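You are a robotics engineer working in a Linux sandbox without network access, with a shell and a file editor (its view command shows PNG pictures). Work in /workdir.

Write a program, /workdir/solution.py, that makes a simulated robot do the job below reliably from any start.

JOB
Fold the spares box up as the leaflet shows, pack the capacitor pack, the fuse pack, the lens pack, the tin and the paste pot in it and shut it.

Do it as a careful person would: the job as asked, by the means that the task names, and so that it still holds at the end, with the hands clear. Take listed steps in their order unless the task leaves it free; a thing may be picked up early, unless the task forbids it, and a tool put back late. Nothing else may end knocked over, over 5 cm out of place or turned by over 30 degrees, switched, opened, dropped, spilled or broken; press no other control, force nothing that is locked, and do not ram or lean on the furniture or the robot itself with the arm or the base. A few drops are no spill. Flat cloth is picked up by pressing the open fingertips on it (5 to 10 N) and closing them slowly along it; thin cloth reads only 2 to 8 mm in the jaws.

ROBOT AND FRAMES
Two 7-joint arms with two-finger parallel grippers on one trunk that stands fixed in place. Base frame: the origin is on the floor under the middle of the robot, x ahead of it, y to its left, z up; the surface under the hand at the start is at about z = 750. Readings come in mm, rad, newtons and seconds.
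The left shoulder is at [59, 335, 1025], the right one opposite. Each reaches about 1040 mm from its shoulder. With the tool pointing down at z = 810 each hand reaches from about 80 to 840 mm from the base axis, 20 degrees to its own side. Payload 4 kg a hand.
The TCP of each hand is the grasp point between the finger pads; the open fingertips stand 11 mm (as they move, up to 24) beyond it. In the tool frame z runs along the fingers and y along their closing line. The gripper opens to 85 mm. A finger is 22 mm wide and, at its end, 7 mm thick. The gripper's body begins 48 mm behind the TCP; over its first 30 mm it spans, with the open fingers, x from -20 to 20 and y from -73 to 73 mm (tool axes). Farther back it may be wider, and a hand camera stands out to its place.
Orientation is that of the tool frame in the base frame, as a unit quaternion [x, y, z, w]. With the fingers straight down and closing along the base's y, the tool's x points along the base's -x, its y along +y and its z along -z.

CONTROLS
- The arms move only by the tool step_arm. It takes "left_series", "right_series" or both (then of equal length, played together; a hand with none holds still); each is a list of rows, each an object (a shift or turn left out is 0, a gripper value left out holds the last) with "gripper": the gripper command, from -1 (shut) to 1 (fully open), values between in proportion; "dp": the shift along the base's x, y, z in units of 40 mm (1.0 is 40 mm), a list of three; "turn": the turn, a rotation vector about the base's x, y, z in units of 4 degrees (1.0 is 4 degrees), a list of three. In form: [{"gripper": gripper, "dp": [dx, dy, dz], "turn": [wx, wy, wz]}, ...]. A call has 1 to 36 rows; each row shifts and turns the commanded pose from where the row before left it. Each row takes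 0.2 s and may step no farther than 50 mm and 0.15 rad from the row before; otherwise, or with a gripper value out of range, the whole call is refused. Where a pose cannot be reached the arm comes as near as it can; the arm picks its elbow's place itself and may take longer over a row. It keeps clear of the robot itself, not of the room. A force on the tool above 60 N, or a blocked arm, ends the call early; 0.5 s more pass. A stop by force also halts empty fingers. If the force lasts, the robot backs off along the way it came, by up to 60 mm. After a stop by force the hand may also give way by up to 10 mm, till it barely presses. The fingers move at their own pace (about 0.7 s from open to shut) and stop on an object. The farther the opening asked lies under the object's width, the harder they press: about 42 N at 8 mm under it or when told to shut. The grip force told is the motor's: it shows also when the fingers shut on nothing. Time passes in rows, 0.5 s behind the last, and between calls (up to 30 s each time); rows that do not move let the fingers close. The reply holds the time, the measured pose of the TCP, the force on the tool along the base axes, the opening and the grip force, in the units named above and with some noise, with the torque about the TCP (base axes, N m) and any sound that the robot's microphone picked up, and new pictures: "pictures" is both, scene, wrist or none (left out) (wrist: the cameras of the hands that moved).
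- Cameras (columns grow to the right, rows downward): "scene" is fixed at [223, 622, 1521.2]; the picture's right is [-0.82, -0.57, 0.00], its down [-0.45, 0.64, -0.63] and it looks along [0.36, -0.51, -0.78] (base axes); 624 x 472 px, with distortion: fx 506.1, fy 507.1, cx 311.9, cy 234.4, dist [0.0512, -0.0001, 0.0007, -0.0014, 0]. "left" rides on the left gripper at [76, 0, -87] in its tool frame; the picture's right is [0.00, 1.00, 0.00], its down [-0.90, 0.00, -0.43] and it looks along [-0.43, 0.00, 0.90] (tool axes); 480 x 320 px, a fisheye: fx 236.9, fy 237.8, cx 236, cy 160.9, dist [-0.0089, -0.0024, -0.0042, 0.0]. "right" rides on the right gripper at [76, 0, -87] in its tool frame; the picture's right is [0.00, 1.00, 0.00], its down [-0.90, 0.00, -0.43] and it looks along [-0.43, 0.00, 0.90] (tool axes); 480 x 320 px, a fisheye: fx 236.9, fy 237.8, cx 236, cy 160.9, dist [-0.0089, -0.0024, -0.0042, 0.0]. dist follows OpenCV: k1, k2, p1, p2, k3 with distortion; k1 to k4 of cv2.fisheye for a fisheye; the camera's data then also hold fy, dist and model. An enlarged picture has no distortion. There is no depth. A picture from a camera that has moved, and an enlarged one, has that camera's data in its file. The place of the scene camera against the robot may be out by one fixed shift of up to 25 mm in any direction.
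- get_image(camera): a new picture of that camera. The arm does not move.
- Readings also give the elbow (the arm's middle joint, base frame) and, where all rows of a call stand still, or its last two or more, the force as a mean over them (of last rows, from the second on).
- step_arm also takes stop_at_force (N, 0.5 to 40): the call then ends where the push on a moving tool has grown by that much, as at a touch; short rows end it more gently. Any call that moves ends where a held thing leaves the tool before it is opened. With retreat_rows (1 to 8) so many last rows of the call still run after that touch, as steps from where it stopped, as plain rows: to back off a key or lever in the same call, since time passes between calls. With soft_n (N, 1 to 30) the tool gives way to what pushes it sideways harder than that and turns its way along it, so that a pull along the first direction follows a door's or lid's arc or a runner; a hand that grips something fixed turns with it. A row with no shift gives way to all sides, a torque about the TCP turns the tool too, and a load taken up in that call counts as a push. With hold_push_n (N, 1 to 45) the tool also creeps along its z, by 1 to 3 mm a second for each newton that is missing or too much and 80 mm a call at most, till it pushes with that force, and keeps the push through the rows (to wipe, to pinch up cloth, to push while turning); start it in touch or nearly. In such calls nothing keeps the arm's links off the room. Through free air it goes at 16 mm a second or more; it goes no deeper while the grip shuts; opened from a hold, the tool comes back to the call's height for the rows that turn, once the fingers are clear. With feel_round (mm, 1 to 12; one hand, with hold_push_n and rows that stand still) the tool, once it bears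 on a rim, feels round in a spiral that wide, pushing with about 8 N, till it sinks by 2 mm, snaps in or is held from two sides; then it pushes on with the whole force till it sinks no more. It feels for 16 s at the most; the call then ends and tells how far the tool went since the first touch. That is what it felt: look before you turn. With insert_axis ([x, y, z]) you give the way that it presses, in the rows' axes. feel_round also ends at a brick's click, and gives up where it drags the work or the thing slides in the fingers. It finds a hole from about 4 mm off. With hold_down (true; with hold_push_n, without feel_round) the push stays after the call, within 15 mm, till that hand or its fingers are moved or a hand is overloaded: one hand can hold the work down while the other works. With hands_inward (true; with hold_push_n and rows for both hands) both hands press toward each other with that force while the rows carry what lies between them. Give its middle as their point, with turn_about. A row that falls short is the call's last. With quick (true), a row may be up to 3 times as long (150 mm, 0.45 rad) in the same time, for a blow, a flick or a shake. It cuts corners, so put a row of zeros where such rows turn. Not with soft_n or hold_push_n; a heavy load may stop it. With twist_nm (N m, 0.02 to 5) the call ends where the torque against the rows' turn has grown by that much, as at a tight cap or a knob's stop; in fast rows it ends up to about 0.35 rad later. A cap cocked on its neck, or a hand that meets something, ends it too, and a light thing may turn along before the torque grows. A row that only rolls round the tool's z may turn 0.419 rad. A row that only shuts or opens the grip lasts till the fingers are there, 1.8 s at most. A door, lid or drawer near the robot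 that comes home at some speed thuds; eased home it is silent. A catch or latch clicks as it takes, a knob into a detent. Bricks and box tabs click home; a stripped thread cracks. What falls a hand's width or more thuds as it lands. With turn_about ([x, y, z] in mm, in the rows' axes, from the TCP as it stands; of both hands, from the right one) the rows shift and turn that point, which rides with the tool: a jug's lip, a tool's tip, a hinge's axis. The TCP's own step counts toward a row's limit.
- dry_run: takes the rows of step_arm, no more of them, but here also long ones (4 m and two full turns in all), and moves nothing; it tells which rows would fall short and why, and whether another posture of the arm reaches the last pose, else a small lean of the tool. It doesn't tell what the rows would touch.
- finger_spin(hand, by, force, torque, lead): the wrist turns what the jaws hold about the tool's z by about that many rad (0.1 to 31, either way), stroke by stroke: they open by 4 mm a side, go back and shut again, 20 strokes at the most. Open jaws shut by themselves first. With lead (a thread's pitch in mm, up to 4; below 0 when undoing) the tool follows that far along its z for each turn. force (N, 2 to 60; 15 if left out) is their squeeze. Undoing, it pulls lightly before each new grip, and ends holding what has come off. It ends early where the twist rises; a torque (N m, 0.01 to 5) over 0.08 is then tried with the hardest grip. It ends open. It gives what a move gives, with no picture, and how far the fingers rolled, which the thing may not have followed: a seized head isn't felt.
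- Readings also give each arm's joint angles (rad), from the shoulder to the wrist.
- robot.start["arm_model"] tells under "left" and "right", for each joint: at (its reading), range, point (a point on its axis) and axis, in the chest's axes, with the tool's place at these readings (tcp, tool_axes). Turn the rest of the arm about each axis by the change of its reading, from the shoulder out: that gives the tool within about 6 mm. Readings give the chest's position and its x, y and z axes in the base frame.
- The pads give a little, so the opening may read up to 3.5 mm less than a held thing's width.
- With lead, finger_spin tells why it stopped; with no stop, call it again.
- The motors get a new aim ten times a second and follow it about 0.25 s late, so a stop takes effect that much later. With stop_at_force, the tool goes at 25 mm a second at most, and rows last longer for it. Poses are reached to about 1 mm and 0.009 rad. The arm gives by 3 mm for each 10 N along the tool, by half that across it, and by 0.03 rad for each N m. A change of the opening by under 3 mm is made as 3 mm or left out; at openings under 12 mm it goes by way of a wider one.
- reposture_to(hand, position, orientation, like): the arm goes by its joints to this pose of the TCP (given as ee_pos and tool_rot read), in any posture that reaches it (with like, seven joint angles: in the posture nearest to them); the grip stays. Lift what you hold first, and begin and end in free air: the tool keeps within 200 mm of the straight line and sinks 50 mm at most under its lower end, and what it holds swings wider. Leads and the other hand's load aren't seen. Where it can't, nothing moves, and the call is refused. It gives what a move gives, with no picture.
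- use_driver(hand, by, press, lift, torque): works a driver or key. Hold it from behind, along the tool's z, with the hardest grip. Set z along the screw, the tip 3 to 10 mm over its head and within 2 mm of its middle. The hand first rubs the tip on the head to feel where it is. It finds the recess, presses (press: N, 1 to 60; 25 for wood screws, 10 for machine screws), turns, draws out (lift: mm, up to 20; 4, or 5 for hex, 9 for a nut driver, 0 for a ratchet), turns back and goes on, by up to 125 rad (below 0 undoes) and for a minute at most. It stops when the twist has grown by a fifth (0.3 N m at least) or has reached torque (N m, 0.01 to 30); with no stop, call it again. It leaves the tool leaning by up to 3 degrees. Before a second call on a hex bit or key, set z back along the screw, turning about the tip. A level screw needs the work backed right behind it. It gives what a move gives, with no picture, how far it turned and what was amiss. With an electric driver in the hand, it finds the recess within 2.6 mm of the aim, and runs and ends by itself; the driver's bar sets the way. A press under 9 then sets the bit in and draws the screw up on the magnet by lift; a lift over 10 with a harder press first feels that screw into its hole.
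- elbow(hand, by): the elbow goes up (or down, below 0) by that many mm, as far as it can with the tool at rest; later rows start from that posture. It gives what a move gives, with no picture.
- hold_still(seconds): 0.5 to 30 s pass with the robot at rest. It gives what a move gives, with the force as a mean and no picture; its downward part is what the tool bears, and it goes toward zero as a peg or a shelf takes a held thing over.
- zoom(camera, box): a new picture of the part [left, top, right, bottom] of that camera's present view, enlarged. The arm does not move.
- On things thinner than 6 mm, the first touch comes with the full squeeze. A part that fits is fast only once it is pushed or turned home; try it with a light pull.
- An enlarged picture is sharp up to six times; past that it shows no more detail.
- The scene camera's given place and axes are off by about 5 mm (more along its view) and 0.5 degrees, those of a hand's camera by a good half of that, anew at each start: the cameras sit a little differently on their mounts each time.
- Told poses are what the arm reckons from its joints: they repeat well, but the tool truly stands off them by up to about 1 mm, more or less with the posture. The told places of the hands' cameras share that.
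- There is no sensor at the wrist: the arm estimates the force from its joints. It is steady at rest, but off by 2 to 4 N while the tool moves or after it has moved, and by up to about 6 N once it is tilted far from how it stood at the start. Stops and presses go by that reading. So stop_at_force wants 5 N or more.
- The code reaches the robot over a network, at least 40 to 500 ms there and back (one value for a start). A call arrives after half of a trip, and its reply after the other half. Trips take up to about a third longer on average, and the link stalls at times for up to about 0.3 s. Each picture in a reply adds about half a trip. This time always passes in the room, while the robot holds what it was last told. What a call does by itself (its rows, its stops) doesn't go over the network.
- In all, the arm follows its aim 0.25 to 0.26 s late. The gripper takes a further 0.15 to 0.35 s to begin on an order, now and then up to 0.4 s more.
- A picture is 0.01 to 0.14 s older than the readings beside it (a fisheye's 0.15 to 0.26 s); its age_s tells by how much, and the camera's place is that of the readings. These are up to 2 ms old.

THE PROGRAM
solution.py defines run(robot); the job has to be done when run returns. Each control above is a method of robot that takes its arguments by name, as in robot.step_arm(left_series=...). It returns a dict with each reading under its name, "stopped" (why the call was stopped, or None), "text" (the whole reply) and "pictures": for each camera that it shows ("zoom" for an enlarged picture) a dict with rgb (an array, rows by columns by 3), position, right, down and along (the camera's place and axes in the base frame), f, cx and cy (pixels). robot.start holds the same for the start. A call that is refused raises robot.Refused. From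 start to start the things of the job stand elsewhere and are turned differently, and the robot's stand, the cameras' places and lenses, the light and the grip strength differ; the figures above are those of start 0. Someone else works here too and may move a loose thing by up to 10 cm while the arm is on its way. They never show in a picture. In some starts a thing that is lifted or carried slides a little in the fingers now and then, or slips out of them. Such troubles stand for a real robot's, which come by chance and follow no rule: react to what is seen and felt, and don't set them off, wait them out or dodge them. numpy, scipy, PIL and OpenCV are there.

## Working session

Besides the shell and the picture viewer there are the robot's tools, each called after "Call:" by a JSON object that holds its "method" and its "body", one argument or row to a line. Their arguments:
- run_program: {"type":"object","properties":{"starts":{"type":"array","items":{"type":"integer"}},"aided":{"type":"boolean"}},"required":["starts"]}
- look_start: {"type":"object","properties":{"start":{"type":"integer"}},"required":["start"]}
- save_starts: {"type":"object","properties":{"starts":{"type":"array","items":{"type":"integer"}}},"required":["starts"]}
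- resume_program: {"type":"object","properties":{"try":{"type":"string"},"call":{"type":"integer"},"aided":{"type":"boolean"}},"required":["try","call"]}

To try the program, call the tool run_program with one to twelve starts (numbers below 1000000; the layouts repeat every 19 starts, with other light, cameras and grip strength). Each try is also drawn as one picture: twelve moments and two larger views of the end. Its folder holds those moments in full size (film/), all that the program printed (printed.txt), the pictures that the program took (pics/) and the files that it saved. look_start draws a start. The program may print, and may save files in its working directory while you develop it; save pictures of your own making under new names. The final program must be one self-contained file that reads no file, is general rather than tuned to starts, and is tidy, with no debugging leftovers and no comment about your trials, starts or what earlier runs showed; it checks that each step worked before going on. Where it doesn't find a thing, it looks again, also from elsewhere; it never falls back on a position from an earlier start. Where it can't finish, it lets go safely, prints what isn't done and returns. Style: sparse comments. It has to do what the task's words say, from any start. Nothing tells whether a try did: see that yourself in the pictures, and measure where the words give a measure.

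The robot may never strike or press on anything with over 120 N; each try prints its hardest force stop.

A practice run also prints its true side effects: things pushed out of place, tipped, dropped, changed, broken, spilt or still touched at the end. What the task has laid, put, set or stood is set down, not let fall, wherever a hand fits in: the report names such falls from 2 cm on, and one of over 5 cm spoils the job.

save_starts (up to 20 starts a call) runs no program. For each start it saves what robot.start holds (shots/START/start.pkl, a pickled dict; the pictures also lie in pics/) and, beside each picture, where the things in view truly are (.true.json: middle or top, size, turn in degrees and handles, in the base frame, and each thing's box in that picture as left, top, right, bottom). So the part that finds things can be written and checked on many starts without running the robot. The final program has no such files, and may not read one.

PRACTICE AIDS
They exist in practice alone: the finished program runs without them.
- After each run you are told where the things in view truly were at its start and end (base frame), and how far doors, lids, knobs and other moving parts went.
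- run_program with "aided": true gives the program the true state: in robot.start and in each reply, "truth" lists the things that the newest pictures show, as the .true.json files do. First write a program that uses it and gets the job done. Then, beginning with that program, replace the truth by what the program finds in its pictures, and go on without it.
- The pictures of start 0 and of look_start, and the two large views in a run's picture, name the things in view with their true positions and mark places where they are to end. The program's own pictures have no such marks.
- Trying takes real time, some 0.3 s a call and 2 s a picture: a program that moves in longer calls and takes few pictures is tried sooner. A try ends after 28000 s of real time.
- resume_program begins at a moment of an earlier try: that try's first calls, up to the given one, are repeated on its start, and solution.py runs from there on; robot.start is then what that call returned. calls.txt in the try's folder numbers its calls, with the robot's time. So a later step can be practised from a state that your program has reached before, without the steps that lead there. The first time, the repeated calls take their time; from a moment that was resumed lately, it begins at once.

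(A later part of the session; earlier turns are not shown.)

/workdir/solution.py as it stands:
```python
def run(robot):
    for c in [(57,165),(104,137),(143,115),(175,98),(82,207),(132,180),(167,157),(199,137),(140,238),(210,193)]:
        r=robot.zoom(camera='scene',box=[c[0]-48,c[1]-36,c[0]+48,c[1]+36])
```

View /workdir/tmp/a.png

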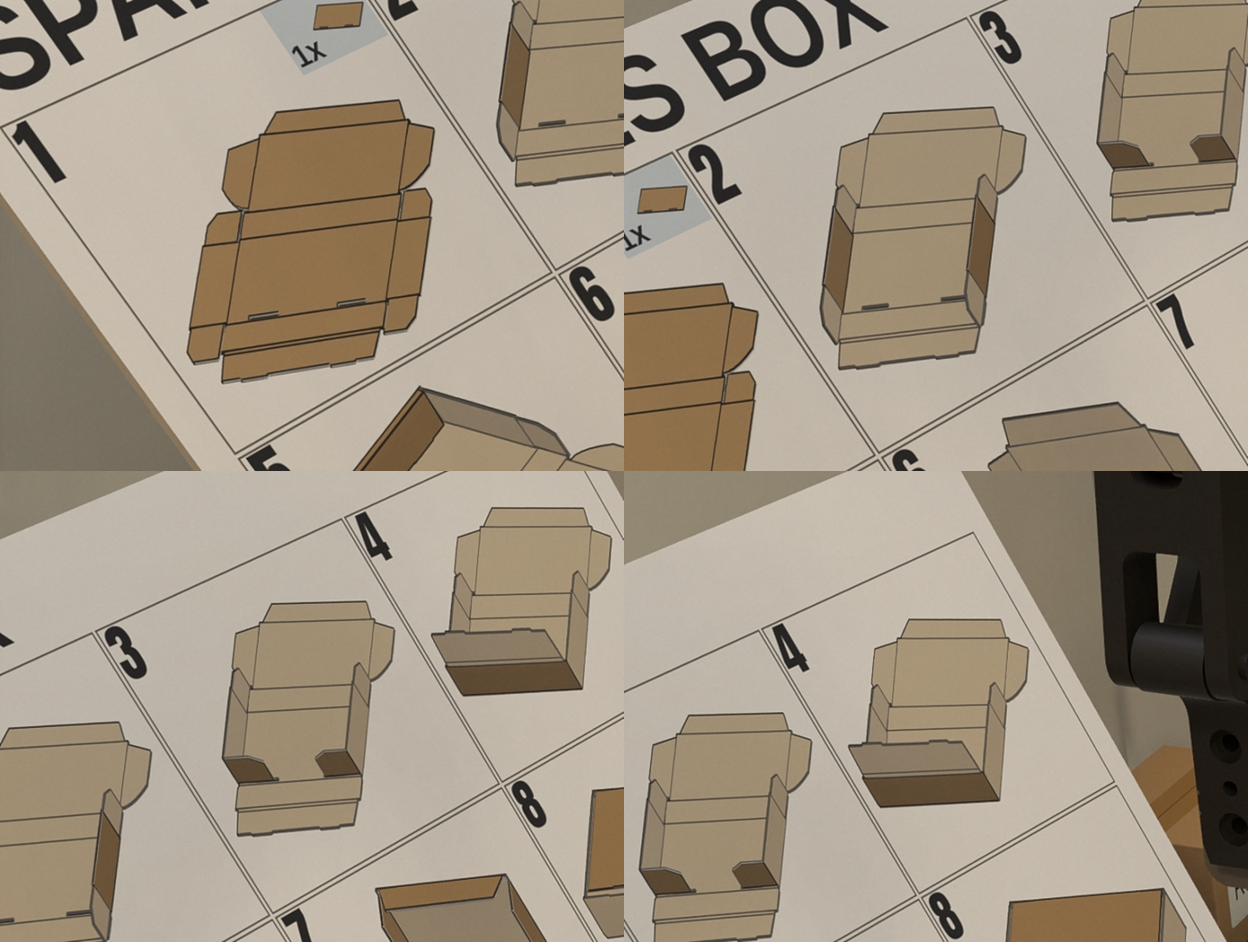

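View /workdir/tmp/b.png

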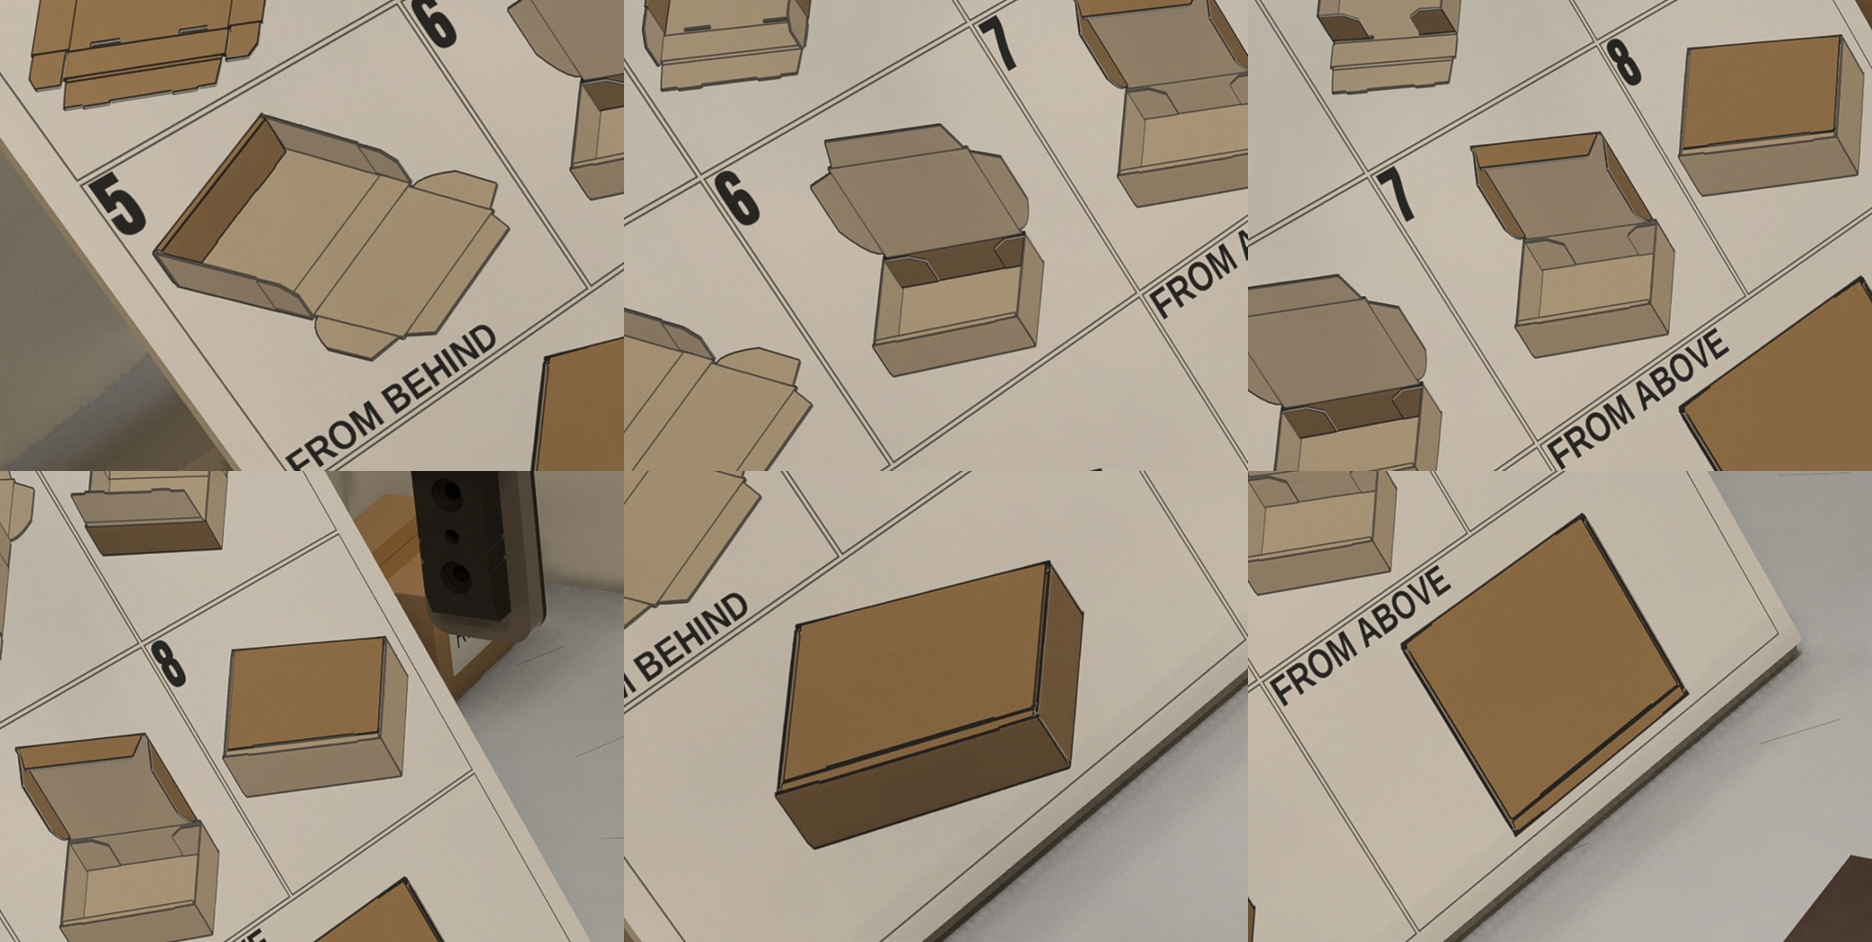

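```bash
cd /workdir; cat > tmp/geo.py <<'E'
import json,numpy as np,collections,pickle
acc=collections.defaultdict(list)
for s in range(19):
    th={}
    for c in ['scene','left','right']:
        for t in json.load(open(f'shots/{s}/pics/000_{c}.true.json'))['things']: th[t['name']]=t
    b=th['spares box']; a=np.radians(b['yaw']); c=np.array(b['centre'][:2])
    # refine yaw using far parts
    far=[th[k] for k in ('spares box lid','spares box lid flap','spares box back wall') if k in th]
    if far:
        v=sum(np.array(t['centre'][:2])-c for t in far); a=np.arctan2(v[1],v[0])-np.pi/2
    Rm=np.array([[np.cos(a),np.sin(a)],[-np.sin(a),np.cos(a)]])
    for n,t in th.items():
        if 'moves' in t:
            for k in ('centre','pivot'): acc[n,k].append(Rm@(np.array(t[k][:2])-c))
            if 'handles' in t: acc[n,'handle'].append(Rm@(np.array(t['handles'][0][:2])-c))
    acc['inside','top'].append(Rm@(np.array(th['spares box inside']['top'][:2])-c))
    print(s,[ (n,t['centre'],t['size'],t['yaw']) for n,t in th.items() if 'spares' not in n and n not in('tin','paste pot') and 'pack' not in n])
for k in sorted(acc): print(k,len(acc[k]),np.mean(acc[k],0).round(1),np.std(acc[k],0).round(1))
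E
python3 tmp/geo.py
```

```text
0 []
1 []
2 [('black parts tray', [419.0, -263.0, 755.0], [140.0, 260.0, 10.0], -59.0), ('leaflet', [833.0, -111.0, 883.0], [420.0, 193.0, 265.0], -97.0)]
3 [('leaflet', [825.0, 142.0, 883.0], [420.0, 193.0, 265.0], -109.0)]
4 []
5 [('black parts tray', [526.0, -141.0, 755.0], [140.0, 260.0, 10.0], 57.0)]
6 [('black parts tray', [508.0, -136.0, 755.0], [140.0, 260.0, 10.0], -102.0)]
7 [('black parts tray', [618.0, -170.0, 755.0], [140.0, 260.0, 10.0], 125.0)]
8 [('black parts tray', [546.0, -94.0, 755.0], [140.0, 260.0, 10.0], 96.0)]
9 [('black parts tray', [371.0, -227.0, 755.0], [140.0, 260.0, 10.0], -62.0)]
10 []
11 [('black parts tray', [468.0, -150.0, 755.0], [140.0, 260.0, 10.0], -173.0)]
12 [('black parts tray', [542.0, -180.0, 755.0], [140.0, 260.0, 10.0], 175.0)]
13 []
14 [('black parts tray', [560.0, -284.0, 755.0], [140.0, 260.0, 10.0], -156.0)]
15 [('black parts tray', [538.0, -118.0, 755.0], [140.0, 260.0, 10.0], -56.0)]
16 [('black parts tray', [632.0, -238.0, 755.0], [140.0, 260.0, 10.0], 80.0)]
17 []
18 []
('inside', 'top') 19 [-0.   1.7] [0.4 0.4]
('spares box back wall', 'centre') 18 [-0.  94.3] [0.2 0.4]
('spares box back wall', 'pivot') 18 [ 0.1 71.6] [0.3 0.4]
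('spares box front wall', 'centre') 15 [ -0.2 -94.1] [0.6 0.4]
('spares box front wall', 'pivot') 15 [ -0.1 -71.6] [0.6 0.4]
('spares box inner wall', 'centre') 14 [-1.000e-01 -1.454e+02] [0.5 0.3]
('spares box inner wall', 'handle') 14 [  -0.2 -159.7] [0.8 0.3]
('spares box inner wall', 'pivot') 14 [  -0.2 -123.3] [0.7 0.4]
('spares box left back ear', 'centre') 12 [-123.8   93.7] [0.3 0.4]
('spares box left back ear', 'handle') 12 [-114.8  112.8] [0.2 0.5]
('spares box left back ear', 'pivot') 12 [-124.6   67.9] [0.3 0.4]
('spares box left front ear', 'centre') 11 [-123.9  -96.6] [0.6 0.5]
('spares box left front ear', 'handle') 11 [-114.9 -119. ] [0.6 0.4]
('spares box left front ear', 'pivot') 11 [-124.9  -68.1] [0.6 0.4]
('spares box left lid wing', 'centre') 9 [-113.8  186. ] [0.5 0.3]
('spares box left lid wing', 'handle') 9 [-126.2  196. ] [0.4 0.5]
('spares box left lid wing', 'pivot') 9 [-96.8 183.2] [0.3 0.4]
('spares box left side', 'centre') 16 [-1.243e+02  1.000e-01] [0.4 0.4]
('spares box left side', 'pivot') 16 [-1.015e+02  1.000e-01] [0.4 0.4]
('spares box lid', 'centre') 11 [  0.  183.2] [0.3 0.4]
('spares box lid', 'pivot') 11 [ -0.  116.5] [0.4 0.4]
('spares box lid flap', 'centre') 4 [ -0.  267.9] [0.3 0.2]
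('spares box lid flap', 'handle') 4 [1.000e-01 2.783e+02] [0.4 0.5]
('spares box lid flap', 'pivot') 4 [1.000e-01 2.495e+02] [0.3 0.5]
('spares box right back ear', 'centre') 11 [123.9  93.7] [0.4 0.6]
('spares box right back ear', 'handle') 11 [119.7 112.8] [0.5 0.6]
('spares box right back ear', 'pivot') 11 [124.7  68.3] [0.4 0.4]
('spares box right front ear', 'centre') 7 [123.6 -97. ] [0.4 0.4]
('spares box right front ear', 'handle') 7 [ 119.3 -119.2] [0.5 0.6]
('spares box right front ear', 'pivot') 7 [124.4 -68.3] [0.4 0.5]
('spares box right lid wing', 'centre') 4 [114.2 186.1] [0.4 0.6]
('spares box right lid wing', 'handle') 4 [126.  196.4] [0.3 0.3]
('spares box right lid wing', 'pivot') 4 [ 97.  183.4] [0.1 0.5]
('spares box right side', 'centre') 11 [124.   0.] [0.3 0.6]
('spares box right side', 'pivot') 11 [101.3   0. ] [0.4 0.4]
('spares box wall top', 'centre') 15 [-1.000e-01 -1.201e+02] [0.7 0.4]
('spares box wall top', 'pivot') 15 [   0.  -116.5] [0.7 0.3]
```

```bash
cd /workdir; mkdir -p src exp; cat > src/lib0.py <<'E'
import numpy as np, cv2
from scipy.spatial.transform import Rotation as R, Slerp
np.set_printoptions(precision=1,suppress=True,linewidth=200)
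def tool(z,x):
    z=np.array(z,float); z/=np.linalg.norm(z); x=np.array(x,float); x-=z*(x@z); x/=np.linalg.norm(x)
    return R.from_matrix(np.column_stack([x,np.cross(z,x),z]))
def down(az):
    a=np.radians(az); return tool([0,0,-1],[np.cos(a),np.sin(a),0])
def G(w): return float(np.clip(w/42.5-1,-1,1))
class Bot:
    def __init__(s,robot):
        s.r=robot; s.st=robot.start; s.T={}; s.note(s.st)
        s.cmd={h:s.meas(h) for h in ('left','right')}
    def meas(s,h): return np.array(s.st[h+'_ee_pos'],float),R.from_quat(s.st[h+'_tool_rot'])
    def note(s,r):
        if 'left_ee_pos' in r: s.st=r
        s.new=[]
        for t in r.get('truth') or []:
            s.T[t['name'].replace('spares box ','')]=t; s.new.append(t['name'].replace('spares box ',''))
        return r
    def ang(s):
        b=s.T['spares box']
        return 'box %s %s tilt %s | '%(b['centre'],b['yaw'],b['tilt'])+', '.join('%s %d'%(n,s.T[n]['now']) for n in sorted(s.new) if 'now' in s.T[n])
    def rows(s,h,poses,grip=None):
        p0,r0=s.cmd[h]; out=[]
        for p,r in poses:
            row={'dp':list((p-p0)/40),'turn':list(np.degrees((r*r0.inv()).as_rotvec())/4)}
            if grip is not None: row['gripper']=G(grip)
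            out.append(row); p0,r0=p,r
        return out
    def interp(s,h,way,v=40,w=0.13):
        p0,r0=s.cmd[h]; out=[]
        for p,r in way:
            p=np.array(p,float); r=r0 if r is None else r
            rv=(r*r0.inv()).as_rotvec()
            n=int(max(np.ceil(np.linalg.norm(p-p0)/v),np.ceil(np.linalg.norm(rv)/w),1))
            out+=[(p0+(p-p0)*k/n,R.from_rotvec(rv*k/n)*r0) for k in range(1,n+1)]
            p0,r0=p,r
        return out
    def go(s,left=None,right=None,gl=None,gr=None,v=40,w=0.13,pictures=None,**kw):
        P={h:s.interp(h,x,v,w) for h,x in (('left',left),('right',right)) if x is not None}
        n=max(len(x) for x in P.values())
        for h in P: P[h]+=[P[h][-1]]*(n-len(P[h]))
        for k in range(0,n,36):
            a={h+'_series':s.rows(h,P[h][k:k+36],gl if h=='left' else gr) for h in P}
            if pictures and k+36>=n: a['pictures']=pictures
            r=s.note(s.r.step_arm(**a,**kw))
            for h in P: s.cmd[h]=P[h][k:k+36][-1]
            if r['stopped'] or 'hold_push_n' in kw:
                if r['stopped']: print('  stopped:',r['stopped'])
                for h in P: s.cmd[h]=s.meas(h)
                if r['stopped']: break
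        return r
    def show(s,tag='',hands=('left','right')):
        print(tag,'t=%.0f'%s.st['time'],' '.join('%s p%s err%s/%.1f F%s w%.1f'%(h[0],s.meas(h)[0],s.meas(h)[0]-s.cmd[h][0],np.degrees((s.meas(h)[1]*s.cmd[h][1].inv()).magnitude()),np.array(s.st[h+'_contact_force']),s.st[h+'_grip_width']) for h in hands))
    def pic(s,cam='scene',tag=''):
        r=s.note(s.r.get_image(camera=cam)); 
        if s.new: print(tag,s.ang())
        return r
    def zoom(s,cam,box,tag=None):
        r=s.note(s.r.zoom(camera=cam,box=[int(b) for b in box]))
        if s.new and tag is not None: print(tag,s.ang())
        return r
def project(cam,P):
    d=np.asarray(P,float)-np.array(cam['position'])
    x,y,z=d@np.array(cam['right']),d@np.array(cam['down']),d@np.array(cam['along'])
    k=cam.get('dist'); m=cam.get('model')
    if m=='fisheye':
        r=np.hypot(x,y)+1e-9; t=np.arctan2(r,z); t2=t*t
        td=t*(1+t2*(k[0]+t2*(k[1]+t2*(k[2]+t2*k[3])))); a,b=td*x/r,td*y/r
    else:
        z=np.maximum(z,1e-3); a,b=x/z,y/z
        if k is not None:
            r2=a*a+b*b; g=1+r2*(k[0]+r2*(k[1]+r2*k[4]))
            a,b=a*g+2*k[2]*a*b+k[3]*(r2+2*a*a),b*g+k[2]*(r2+2*b*b)+2*k[3]*a*b
    return np.stack([cam['cx']+cam['f']*a,cam['cy']+cam.get('fy',cam['f'])*b],-1)
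class Frame:
    def __init__(s,x,y,yaw,z=750.):
        s.o=np.array([x,y,z],float); s.yaw=yaw; s.R=R.from_euler('z',yaw,degrees=True)
    def p(s,*q): return s.o+s.R.apply(np.array(q,float).reshape(-1,3) if len(q)==1 and np.ndim(q[0])>1 else np.array(q,float).ravel())
    def inv(s,p): return s.R.inv().apply(np.array(p,float)-s.o)
LOC={'back wall':(0,94.3),'lid':(0,183.2),'lid flap':(0,267.9),'front wall':(0,-94.1),'inner wall':(0,-145.4),'left side':(-124.2,0),'right side':(124.2,0)}
def true_frame(b):
    t=b.T['spares box']; return Frame(t['centre'][0],t['centre'][1],t['yaw'])
def zoom_at(b,cam,P,half,tag=None):
    c=b.cam0 if hasattr(b,'cam0') else None
    uv=project(c,P); W,H=624,472
    x0=np.clip(uv[0]-half*1.32,0,W-2.64*half); y0=np.clip(uv[1]-half,0,H-2*half)
    return b.zoom(cam,[x0,y0,x0+2.64*half,y0+2*half],tag)
E
cat > mk.sh <<'E'
#!/bin/bash
cat "$@" > /workdir/solution.py; python3 -m py_compile /workdir/solution.py
E
chmod +x mk.sh
cat > exp/e1.py <<'E'
def run(robot):
    b=Bot(robot); F=true_frame(b); b.cam0=robot.start['pictures']['scene']
    b.go(left=[([480,250,1050],down(270)),([480,250,1050],down(0)),([480,250,1000],down(90))],right=[([480,-250,1000],down(270))],gl=0,gr=0)
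    b.show(); print(b.st['text'])
    b.zoom('scene',[130,200,460,440])
    b.zoom('scene',[140,210,310,350])
    b.zoom('scene',[290,240,450,430])
    # left camera straight down over the blank
    for (x,y) in [(-70,-100),(70,-100),(70,40),(-70,40),(-70,200),(70,200)]:
        rot=R.from_euler('x',25.5,degrees=True)*down(90)
        c=F.p(x,y,200); p=c-rot.apply([76,0,-87])
        r=b.go(left=[(p,rot)],gl=85,pictures='wrist'); b.show()
        b.zoom('left',[96,20,376,300])
E
./mk.sh src/lib0.py exp/e1.py
```

```text
(no output)
```

Call:
{"method": "run_program", "body": {
  "starts": [16],
  "aided": true
}}

```text
start 16: the program ran to its end; ended at 18 s after 16 calls; force stops 0; side effects: none; picture: runs/005_start16/film.png
truly, at the start (base frame, mm): spares box middle [497.0, 25.0, 752.0], turned -90.0 degrees; capacitor pack middle [548.0, -224.0, 767.0], turned 77.0 degrees; spares box inside top [499.0, 25.0, 753.0], turned -90.0 degrees; fuse pack middle [711.0, -282.0, 764.0], turned 84.0 degrees; lens pack middle [637.0, -207.0, 765.0], turned 75.0 degrees; tin middle [626.0, -273.0, 764.0], turned 86.0 degrees; paste pot middle [722.0, -214.0, 766.0], turned 86.0 degrees; black parts tray middle [632.0, -238.0, 755.0], turned 80.0 degrees; spares box front wall middle [403.0, 25.0, 752.0], turned to -0.0 degrees (shut 90.0, open 0.0); spares box wall top middle [377.0, 25.0, 752.0], turned to -0.0 degrees (shut 90.0, open 0.0); spares box left side middle [497.0, 149.0, 752.0], turned to 0.0 degrees (shut 90.0, open 0.0); spares box left front ear middle [401.0, 149.0, 752.0], turned to -0.0 degrees (shut 90.0, open 0.0); spares box right side middle [497.0, -99.0, 752.0], turned to 0.0 degrees (shut 90.0, open 0.0);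 spares box inner wall middle [352.0, 25.0, 752.0], turned to -0.0 degrees (shut 90.0, open 0.0); spares box right back ear middle [590.0, -99.0, 752.0], turned to 0.0 degrees (shut 90.0, open 0.0); spares box back wall middle [591.0, 25.0, 752.0], turned to -0.0 degrees (shut 90.0, open 0.0)
truly, at the end (base frame, mm): spares box middle [497.0, 25.0, 752.0], turned -90.0 degrees; capacitor pack middle [548.0, -224.0, 767.0], turned 77.0 degrees; spares box inside top [499.0, 25.0, 753.0], turned -90.0 degrees; fuse pack middle [711.0, -282.0, 764.0], turned 84.0 degrees; lens pack middle [637.0, -207.0, 765.0], turned 75.0 degrees; tin middle [626.0, -273.0, 764.0], turned 86.0 degrees; paste pot middle [722.0, -214.0, 766.0], turned 86.0 degrees; spares box front wall middle [403.0, 25.0, 752.0], turned to -0.0 degrees (shut 90.0, open 0.0); spares box wall top middle [377.0, 25.0, 752.0], turned to -0.0 degrees (shut 90.0, open 0.0); spares box inner wall middle [352.0, 25.0, 752.0], turned to -0.0 degrees (shut 90.0, open 0.0); spares box left front ear middle [401.0, 149.0, 752.0], turned to -0.0 degrees (shut 90.0, open 0.0); spares box left side middle [497.0, 149.0, 752.0], turned to 0.0 degrees (shut 90.0, open 0.0); spares box back wall middle [591.0, 25.0, 752.0], turned to -0.0 degrees (shut 90.0, open 0.0); spares box right front ear middle [400.0, -99.0, 752.0], turned to -0.0 degrees (shut 90.0, open 0.0); spares box right side middle [497.0, -99.0, 752.0], turned to 0.0 degrees (shut 90.0, open 0.0); spares box left back ear middle [591.0, 149.0, 752.0], turned to 0.0 degrees (shut 90.0, open 0.0)
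truly, parts that move: spares box front wall turns from 90 (shut) to 0 (open) degrees: -0 at the start, -0 to -0 on the way, -0 at the end; spares box wall top turns from 90 (shut) to 0 (open) degrees: -0 at the start, -0 to -0 on the way, -0 at the end; spares box left side turns from 90 (shut) to 0 (open) degrees: 0 at the start, 0 to 0 on the way, 0 at the end; spares box left front ear turns from 90 (shut) to 0 (open) degrees: -0 at the start, -0 to -0 on the way, -0 at the end; spares box right side turns from 90 (shut) to 0 (open) degrees: 0 at the start, 0 to 0 on the way, 0 at the end; spares box inner wall turns from 90 (shut) to 0 (open) degrees: -0 at the start, -0 to -0 on the way, -0 at the end; spares box right back ear turns from 90 (shut) to 0 (open) degrees: 0 at the start, 0 to 0 on the way, 0 at the end; spares box back wall turns from 90 (shut) to 0 (open) degrees: -0 at the start, -0 to -0 on the way, -0 at the end
  stopped: stopped in row 9 (right hand): the arm was blocked; the commanded pose is now the measured one
 t=2 l p[ 470.4  172.4 1065. ] err[0. 0. 0.]/0.0 F[-1.  -1.4 -1.2] w0.0 r p[ 502.1 -284.7 1008.3] err[0. 0. 0.]/0.0 F[-1.6 -0.1  1.4] w0.0
time: 2.4
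left_ee_pos: [470.4, 172.4, 1065.0]
left_tool_rot: [-0.431, 0.902, 0.0, -0.001]
left_contact_force: [-1.0, -1.4, -1.2]
left_wrist_torque: [0.25, -0.31, -0.08]
left_grip_width: 0.0
left_finger_force: 26.7
left_joint angles: [0.311, 0.316, -0.073, 1.419, 0.021, 1.41, 1.864]
left_elbow: [184.9, 295.1, 1424.9]
right_ee_pos: [502.1, -284.7, 1008.3]
right_tool_rot: [-0.434, 0.901, -0.002, 0.003]
right_contact_force: [-1.6, -0.1, 1.4]
right_wrist_torque: [-0.14, -0.23, 0.07]
right_grip_width: 0.0
right_finger_force: 25.2
right_joint angles: [-0.637, 0.963, -1.702, 1.524, 0.969, 1.702, 3.072]
right_elbow: [328.0, -543.1, 1270.0]
left joints allow a turn about the tool's z of: [1.222, -5.934]
right joints allow a turn about the tool's z of: [6.283, -0.175]
the right upper arm leant on something, up to 19 N
chest position: [0.2, 0.4, 1024.8]
chest axes: [[1.0, 0.0001, -0.0001], [-0.0001, 1.0, -0.0002], [0.0001, 0.0002, 1.0]]
stops so far: 1
stopped in row 9 (right hand): the arm was blocked; the commanded pose is now the measured one
 t=8 l p[395.9  63.7 838.3] err[-1.1 -0.2 -0.5]/0.3 F[-0.1 -1.9 -3.2] w85.1 r p[ 502.1 -285.1 1008.6] err[ 0.  -0.4  0.3]/0.0 F[-1.7 -0.1  1.4] w0.0
 t=10 l p[394.3 -60.  838.4] err[-2.7 16.1 -0.4]/0.2 F[-0.9 -2.  -2. ] w85.1 r p[ 502.3 -285.1 1008.3] err[ 0.2 -0.4  0. ]/0.2 F[-2.   0.3  1.3] w0.0
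 t=11 l p[396.2 -59.6 838. ] err[-140.8   16.5   -0.8]/0.6 F[-0.4 -2.7 -0.2] w85.1 r p[ 502.3 -285.1 1008.3] err[ 0.2 -0.4  0. ]/0.2 F[-1.9  0.4  1.2] w0.0
 t=13 l p[396.3  80.2 838.3] err[-140.7   16.3   -0.5]/0.6 F[-0.6  0.1 -1.7] w85.1 r p[ 502.2 -285.3 1008.5] err[ 0.1 -0.6  0.2]/0.2 F[-1.6  0.6  1.3] w0.0
 t=16 l p[448.   81.4 838.9] err[-249.    17.5    0.1]/0.9 F[-0.7 -1.5 -1.3] w85.1 r p[ 502.3 -285.3 1008.5] err[ 0.2 -0.6  0.2]/0.2 F[-1.7  0.5  1.3] w0.0
 t=17 l p[445.6  57.8 837.5] err[-251.4  133.9   -1.3]/0.9 F[-1.4 -1.5 -1.1] w85.1 r p[ 502.2 -285.1 1008.1] err[ 0.1 -0.4 -0.2]/0.1 F[-1.8  0.1  0. ] w0.0
```

```bash
cd /workdir; ls runs/005_start16/pics/*.png
```

```text
runs/005_start16/pics/000_left.png
runs/005_start16/pics/000_right.png
runs/005_start16/pics/000_scene.png
runs/005_start16/pics/002_zoom.png
runs/005_start16/pics/003_zoom.png
runs/005_start16/pics/004_zoom.png
runs/005_start16/pics/005_left.png
runs/005_start16/pics/007_zoom.png
runs/005_start16/pics/008_left.png
runs/005_start16/pics/009_zoom.png
runs/005_start16/pics/010_left.png
runs/005_start16/pics/011_zoom.png
runs/005_start16/pics/012_left.png
runs/005_start16/pics/014_zoom.png
runs/005_start16/pics/015_left.png
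runs/005_start16/pics/016_zoom.png
runs/005_start16/pics/017_left.png
runs/005_start16/pics/018_zoom.png
```

View /workdir/runs/005_start16/film.png

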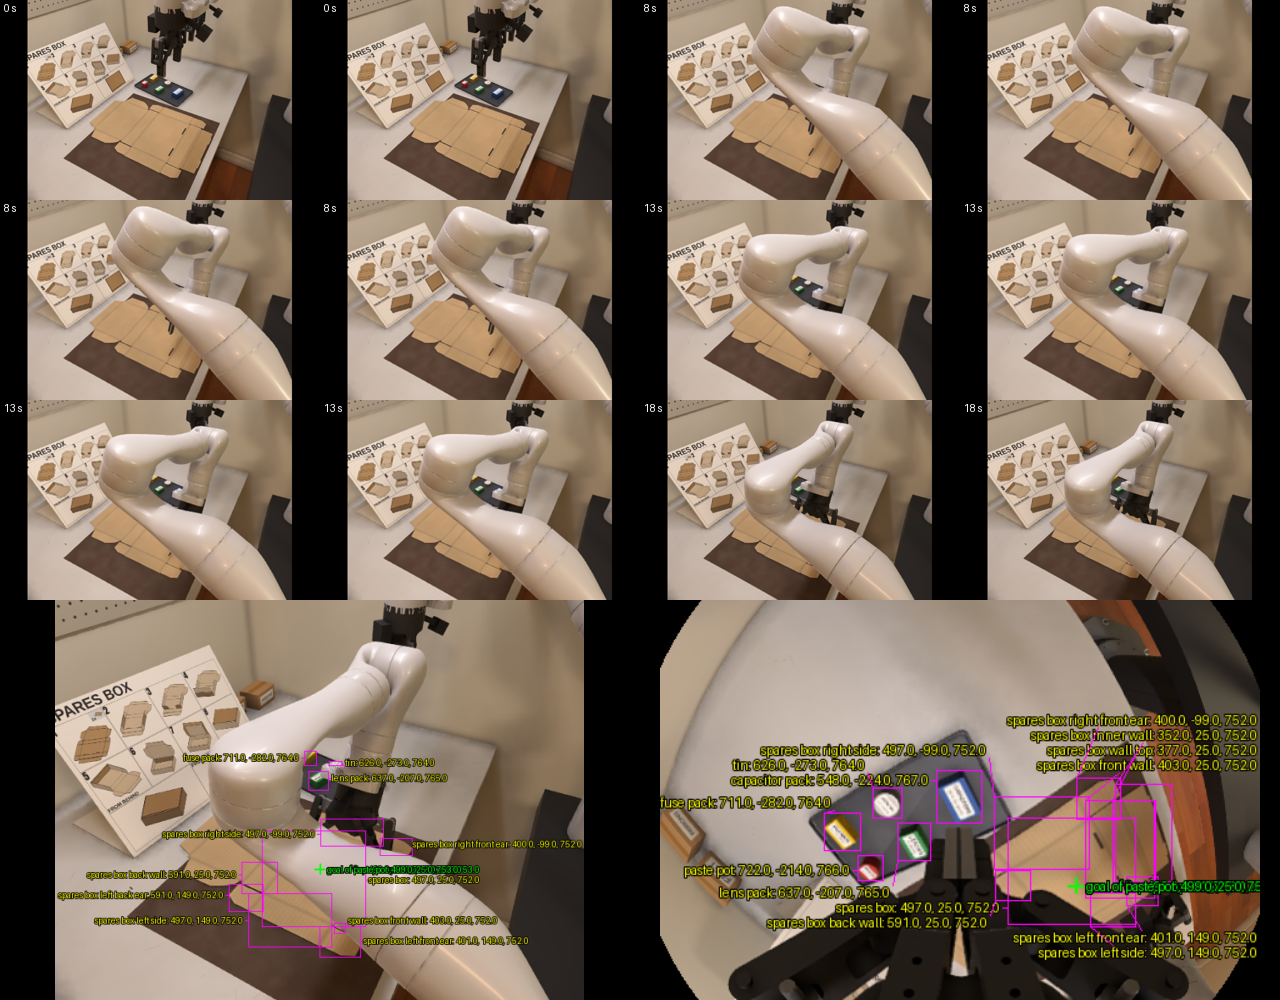

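```bash
cd /workdir; cat > tmp/rect.py <<'E'
import sys,json; sys.path.insert(0,'src')
from lib0 import *
def load(f):
    c=json.load(open(f.replace('.png','.json'))); c['rgb']=cv2.imread(f); return c
def rect(c,F,x0,x1,y0,y1,s,z=3):
    xs=np.arange(x0,x1,1/s); ys=np.arange(y1,y0,-1/s)
    X,Y=np.meshgrid(xs,ys); P=F.p(np.stack([X.ravel(),Y.ravel(),0*X.ravel()+z],1))
    uv=project(c,P).reshape(*X.shape,2).astype(np.float32)
    return cv2.remap(c['rgb'],uv[...,0],uv[...,1],cv2.INTER_CUBIC)
def grid(im,x0,x1,y0,y1,s,step=20):
    for x in range(int(np.ceil(x0/step))*step,x1,step):
        u=int((x-x0)*s); cv2.line(im,(u,0),(u,8),(255,255,0),1); cv2.putText(im,str(x),(u-12,20),0,0.35,(255,255,0),1)
        for y in range(int(np.ceil(y0/step))*step,y1,step): cv2.circle(im,(u,int((y1-y)*s)),1,(255,0,0),-1)
    for y in range(int(np.ceil(y0/step))*step,y1,step):
        v=int((y1-y)*s); cv2.line(im,(0,v),(8,v),(255,255,0),1); cv2.putText(im,str(y),(10,v+4),0,0.35,(255,255,0),1)
    return im
if __name__=='__main__':
    F=Frame(497,25,-90)
    a=rect(load('runs/005_start16/pics/002_zoom.png'),F,-160,160,-190,300,2.5)
    b=rect(load('runs/005_start16/pics/007_zoom.png'),F,-160,160,-190,300,2.5)
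    cv2.imwrite('tmp/a.png',np.hstack([grid(x,-160,160,-190,300,2.5) for x in (a,b)]))
E
python3 tmp/rect.py
```

```text
(no output)
```

View /workdir/tmp/a.png

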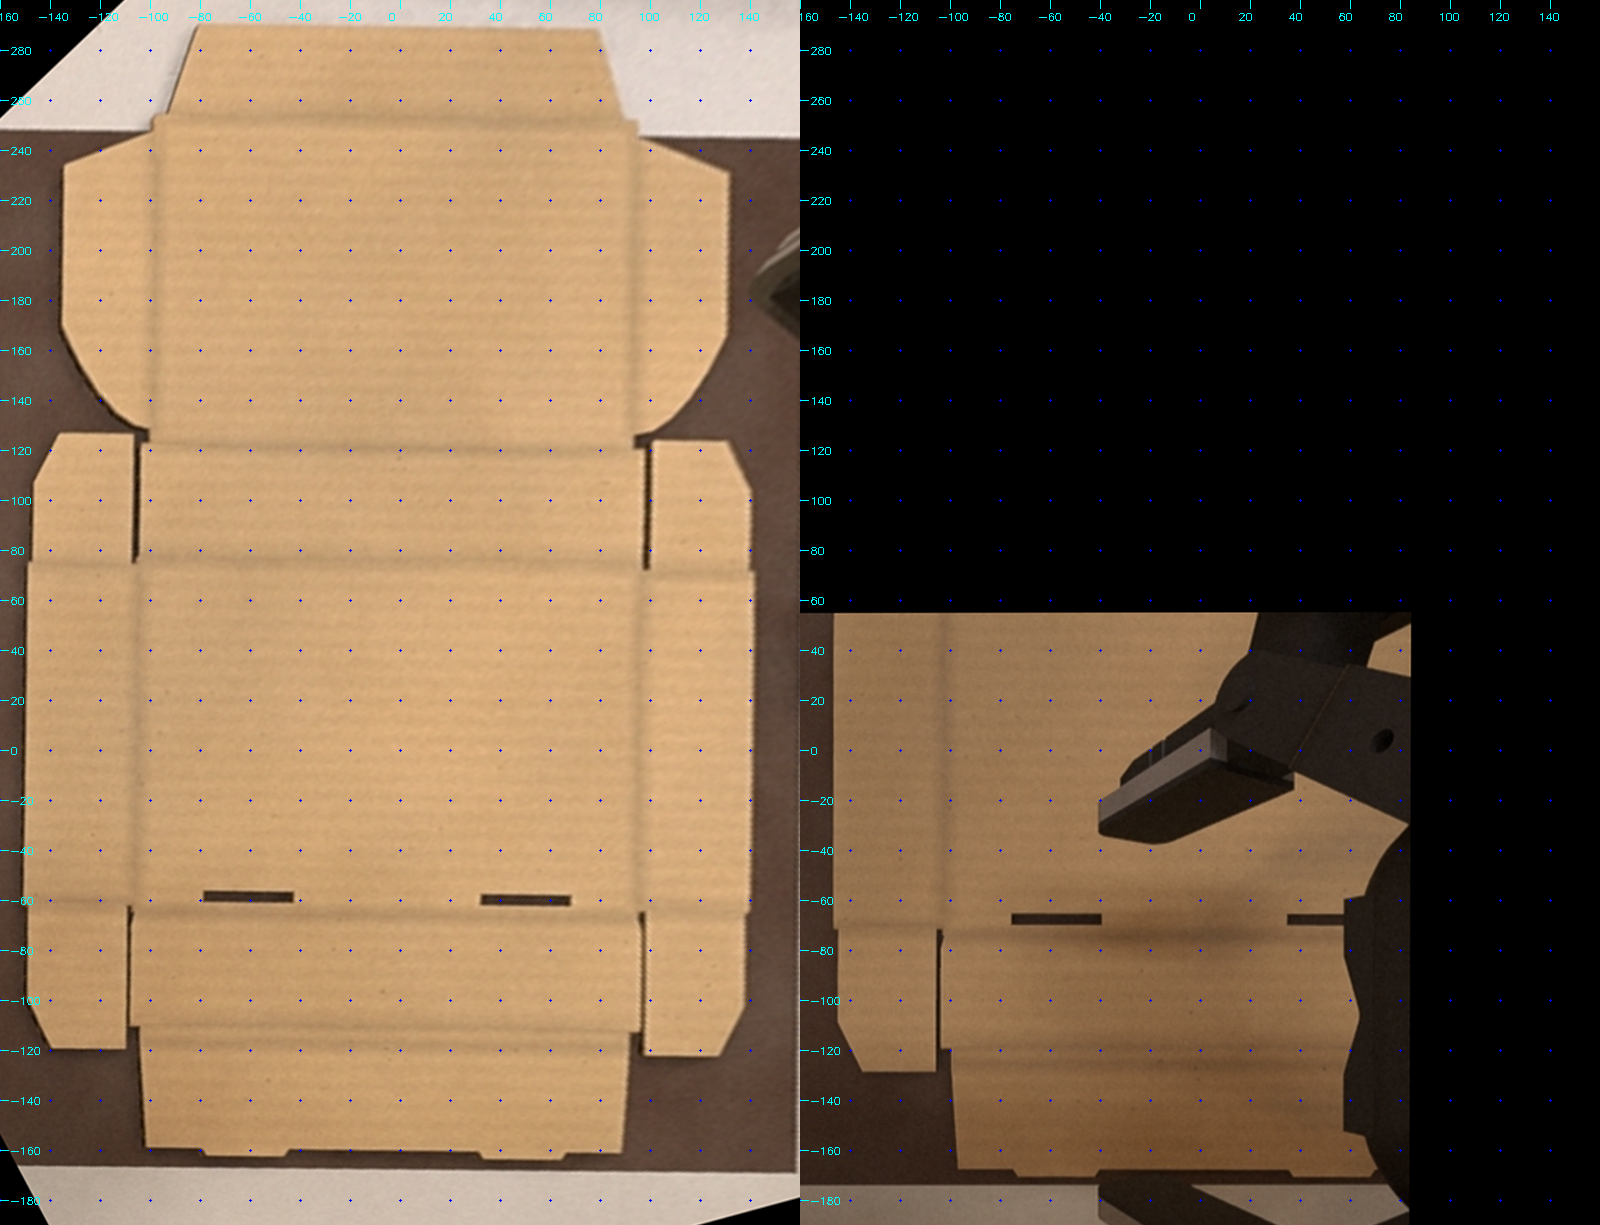

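```bash
cd /workdir; python3 - <<'E'
s=open('src/lib0.py').read()
s=s.replace("""            if r['stopped'] or 'hold_push_n' in kw:""","""            extra=[l for l in r['text'].split('\\n') if not re.match(r'(time|left_|right_|chest|stops so|(left|right) joints allow)',l) and l!=r['stopped']]
            if extra: print('  note:',extra)
            for h in P:
                if np.linalg.norm(s.meas(h)[0]-s.cmd[h][0])>12 and not r['stopped']:
                    print('  short',h,s.meas(h)[0]-s.cmd[h][0]); s.cmd[h]=s.meas(h)
            if r['stopped'] or 'hold_push_n' in kw:""").replace("import numpy as np, cv2","import numpy as np, cv2, re")
s+='''
def rx(a): return R.from_euler('x',a,degrees=True)
def ry(a): return R.from_euler('y',a,degrees=True)
def rz(a): return R.from_euler('z',a,degrees=True)
def ext(w): return 11+np.sqrt(57.5**2-(37-(85-w)/2)**2)-44
def tip(F,q,rot,w=0,off=(0,0)):
    r=F.R*rot
    return F.p(*q)-r.apply([off[0],off[1],ext(w)]),r
def where(b,F,h,w=0,off=(0,0)):
    p,r=b.meas(h); return F.inv(p+r.apply([off[0],off[1],ext(w)]))
'''
open('src/lib0.py','w').write(s)
E
cat > exp/e2.py <<'E'
def run(robot):
    b=Bot(robot); F=true_frame(b); b.cam0=robot.start['pictures']['scene']
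    b.go(left=[([480,250,1000],down(270)),([480,250,1000],down(0)),([480,250,950],down(90))],right=[([480,-250,1000],down(90)),([480,-250,1000],down(0)),([480,-250,950],down(270))],gl=0,gr=0)
    b.show(); print(b.st['left_joint angles'],b.st['right_joint angles'])
    RL=down(180); RR=ry(20)*down(0)
    b.go(left=[tip(F,(-165,0,15),RL)],right=[tip(F,(50,0,20),RR)]); b.show()
    b.go(left=[tip(F,(-165,0,-10),RL)],v=2,stop_at_force=5); b.show('touch'); print(where(b,F,'left'))
    r=b.note(robot.hold_still(seconds=0.5)); b.show('still'); print(where(b,F,'left'))
    b.go(left=[b.cmd['left']]); b.show('zero'); print(where(b,F,'left'))
    for k in range(5):
        p,r=b.cmd['left']; b.go(left=[(p+[0,0,0.5],r)]*3); b.show('up',['left']); print(where(b,F,'left'))
    b.go(right=[tip(F,(50,0,-10),RR)],v=2,stop_at_force=5); b.show('touch'); print(where(b,F,'right'))
    b.go(right=[b.cmd['right']]*3,hold_push_n=12,hold_down=True); b.show('hold'); print(where(b,F,'right'))
    b.pic('left'); b.pic('scene')
E
./mk.sh src/lib0.py exp/e2.py
```

```text
(no output)
```

Call:
{"method": "run_program", "body": {
  "starts": [16],
  "aided": true
}}

```text
start 16: the program ran to its end; ended at 27 s after 15 calls; force stops 0; side effects: spares is still touched; picture: runs/006_start16/film.png
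truly, at the start (base frame, mm): spares box middle [497.0, 25.0, 752.0], turned -90.0 degrees; capacitor pack middle [548.0, -224.0, 767.0], turned 77.0 degrees; spares box inside top [499.0, 25.0, 753.0], turned -90.0 degrees; fuse pack middle [711.0, -282.0, 764.0], turned 84.0 degrees; lens pack middle [637.0, -207.0, 765.0], turned 75.0 degrees; tin middle [626.0, -273.0, 764.0], turned 86.0 degrees; paste pot middle [722.0, -214.0, 766.0], turned 86.0 degrees; black parts tray middle [632.0, -238.0, 755.0], turned 80.0 degrees; spares box front wall middle [403.0, 25.0, 752.0], turned to -0.0 degrees (shut 90.0, open 0.0); spares box wall top middle [377.0, 25.0, 752.0], turned to -0.0 degrees (shut 90.0, open 0.0); spares box left side middle [497.0, 149.0, 752.0], turned to 0.0 degrees (shut 90.0, open 0.0); spares box left front ear middle [401.0, 149.0, 752.0], turned to -0.0 degrees (shut 90.0, open 0.0); spares box right side middle [497.0, -99.0, 752.0], turned to 0.0 degrees (shut 90.0, open 0.0); spares box inner wall middle [352.0, 25.0, 752.0], turned to -0.0 degrees (shut 90.0, open 0.0); spares box right back ear middle [590.0, -99.0, 752.0], turned to 0.0 degrees (shut 90.0, open 0.0); spares box back wall middle [591.0, 25.0, 752.0], turned to -0.0 degrees (shut 90.0, open 0.0)
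truly, at the end (base frame, mm): spares box middle [497.0, 25.0, 752.0], turned -90.0 degrees; spares box inside top [499.0, 25.0, 753.0], turned -90.0 degrees; lens pack middle [637.0, -207.0, 765.0], turned 75.0 degrees; tin middle [626.0, -273.0, 764.0], turned 86.0 degrees; spares box left side middle [497.0, 149.0, 752.0], turned to 0.0 degrees (shut 90.0, open 0.0); spares box right side middle [497.0, -99.0, 752.0], turned to 0.0 degrees (shut 90.0, open 0.0); spares box left back ear middle [591.0, 149.0, 752.0], turned to 0.0 degrees (shut 90.0, open 0.0); spares box left front ear middle [401.0, 149.0, 752.0], turned to -0.0 degrees (shut 90.0, open 0.0); spares box back wall middle [591.0, 25.0, 752.0], turned to 0.0 degrees (shut 90.0, open 0.0); spares box front wall middle [403.0, 25.0, 752.0], turned to 0.0 degrees (shut 90.0, open 0.0); spares box right back ear middle [590.0, -99.0, 752.0], turned to 0.0 degrees (shut 90.0, open 0.0); spares box right front ear middle [400.0, -99.0, 752.0], turned to 0.0 degrees (shut 90.0, open 0.0); spares box wall top middle [377.0, 25.0, 752.0], turned to -0.0 degrees (shut 90.0, open 0.0); spares box inner wall middle [352.0, 26.0, 752.0], turned to -0.0 degrees (shut 90.0, open 0.0); spares box lid middle [680.0, 25.0, 752.0], turned to -0.0 degrees (shut 90.0, open 0.0); spares box left lid wing middle [683.0, 139.0, 752.0], turned to -0.0 degrees (shut 90.0, open 0.0)
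truly, parts that move: spares box front wall turns from 90 (shut) to 0 (open) degrees: -0 at the start, -0 to -0 on the way, 0 at the end; spares box wall top turns from 90 (shut) to 0 (open) degrees: -0 at the start, -0 to -0 on the way, -0 at the end; spares box left side turns from 90 (shut) to 0 (open) degrees: 0 at the start, 0 to 0 on the way, 0 at the end; spares box left front ear turns from 90 (shut) to 0 (open) degrees: -0 at the start, -0 to -0 on the way, -0 at the end; spares box right side turns from 90 (shut) to 0 (open) degrees: 0 at the start, 0 to 0 on the way, 0 at the end; spares box inner wall turns from 90 (shut) to 0 (open) degrees: -0 at the start, -0 to -0 on the way, -0 at the end; spares box right back ear turns from 90 (shut) to 0 (open) degrees: 0 at the start, 0 to 0 on the way, 0 at the end; spares box back wall turns from 90 (shut) to 0 (open) degrees: -0 at the start, -0 to -0 on the way, 0 at the end
 t=9 l p[480.5 250.1 950.8] err[0.5 0.1 0.8]/0.3 F[-1.7 -2.1 -1.2] w0.0 r p[ 479.3 -250.7  950.1] err[-0.7 -0.7  0.1]/0.2 F[-0.1  1.3  1.6] w0.0
[0.695, 0.431, 0.73, 1.733, -0.323, 1.096, -1.429] [0.14, 0.379, -0.063, 1.714, 0.028, 1.051, -1.78]
 t=11 l p[497.6 190.1 789.9] err[0.6 0.1 0.7]/0.4 F[-0.6 -2.2  0.3] w0.0 r p[496.7 -33.  793.1] err[-0.3  0.3  0.3]/0.2 F[-0.8  0.3 -0.3] w0.0
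  stopped: stopped in row 11 (left hand): the force on the tool changed by as much as was asked; the commanded pose now lies on the row's line, as far along as the tool got
touch t=14 l p[497.8 190.4 773.9] err[0. 0. 0.]/0.0 F[-1.8 -0.7  1.3] w0.0 r p[496.3 -33.2 793.3] err[-0.7  0.1  0.5]/0.2 F[-1.   0.7  0.3] w0.0
[-165.3    0.8   -0.3]
still t=16 l p[498.1 190.4 773.9] err[0.3 0.  0. ]/0.1 F[-1.3 -0.6  0.4] w0.0 r p[496.3 -33.2 793.2] err[-0.7  0.1  0.4]/0.2 F[-1.   0.8  0.3] w0.0
[-165.3    1.2   -0.3]
zero t=16 l p[498.1 190.3 773.9] err[ 0.3 -0.1  0. ]/0.0 F[-1.1 -0.6  0.1] w0.0 r p[496.3 -33.2 793.2] err[-0.7  0.1  0.4]/0.2 F[-0.9  0.7  0.3] w0.0
[-165.2    1.1   -0.3]
up t=18 l p[498.1 190.3 773.9] err[ 0.3 -0.1 -0.5]/0.0 F[-1.1 -0.6  0.3] w0.0
[-165.2    1.1   -0.3]
up t=19 l p[497.2 190.  775.1] err[-0.6 -0.4  0.2]/0.0 F[-0.7 -0.1 -0.9] w0.0
[-164.9    0.2    0.9]
up t=20 l p[497.2 190.  775.1] err[-0.6 -0.4 -0.3]/0.0 F[-0.9 -0.1 -0.8] w0.0
[-164.9    0.2    0.9]
up t=21 l p[497.2 190.  776.1] err[-0.6 -0.4  0.2]/0.0 F[-1.3 -1.  -1.1] w0.0
[-164.9    0.2    1.9]
up t=23 l p[497.2 190.  776. ] err[-0.6 -0.4 -0.4]/0.0 F[-1.2 -0.9 -1. ] w0.0
[-164.9    0.2    1.8]
  stopped: stopped in row 9 (right hand): the force on the tool changed by as much as was asked; the commanded pose now lies on the row's line, as far along as the tool got
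touch t=25 l p[497.2 190.  776. ] err[-0.6 -0.4 -0.4]/0.0 F[-1.2 -1.  -1.2] w0.0 r p[496.3 -33.1 779.3] err[0. 0. 0.]/0.0 F[-3.5 -0.3  0.6] w0.0
[49.9 -0.6  6.5]
hold t=26 l p[497.  189.9 776.2] err[-0.8 -0.5 -0.2]/0.0 F[-1.3 -1.  -1.2] w0.0 r p[496.5 -32.7 778.9] err[0. 0. 0.]/0.0 F[-5.2 -5.  12.3] w0.0
[49.5 -0.4  6.1]
 box [497.0, 25.0, 752.0] -90.0 tilt 0 | back wall 0, front wall 0, left back ear 0, left front ear 0, left side 0, right back ear 0, right front ear 0, right side 0, wall top 0
 box [497.0, 25.0, 752.0] -90.0 tilt 0 | back wall 0, front wall 0, left back ear 0, left front ear 0, left side 0, right back ear 0, right front ear 0, right side 0, wall top 0
```

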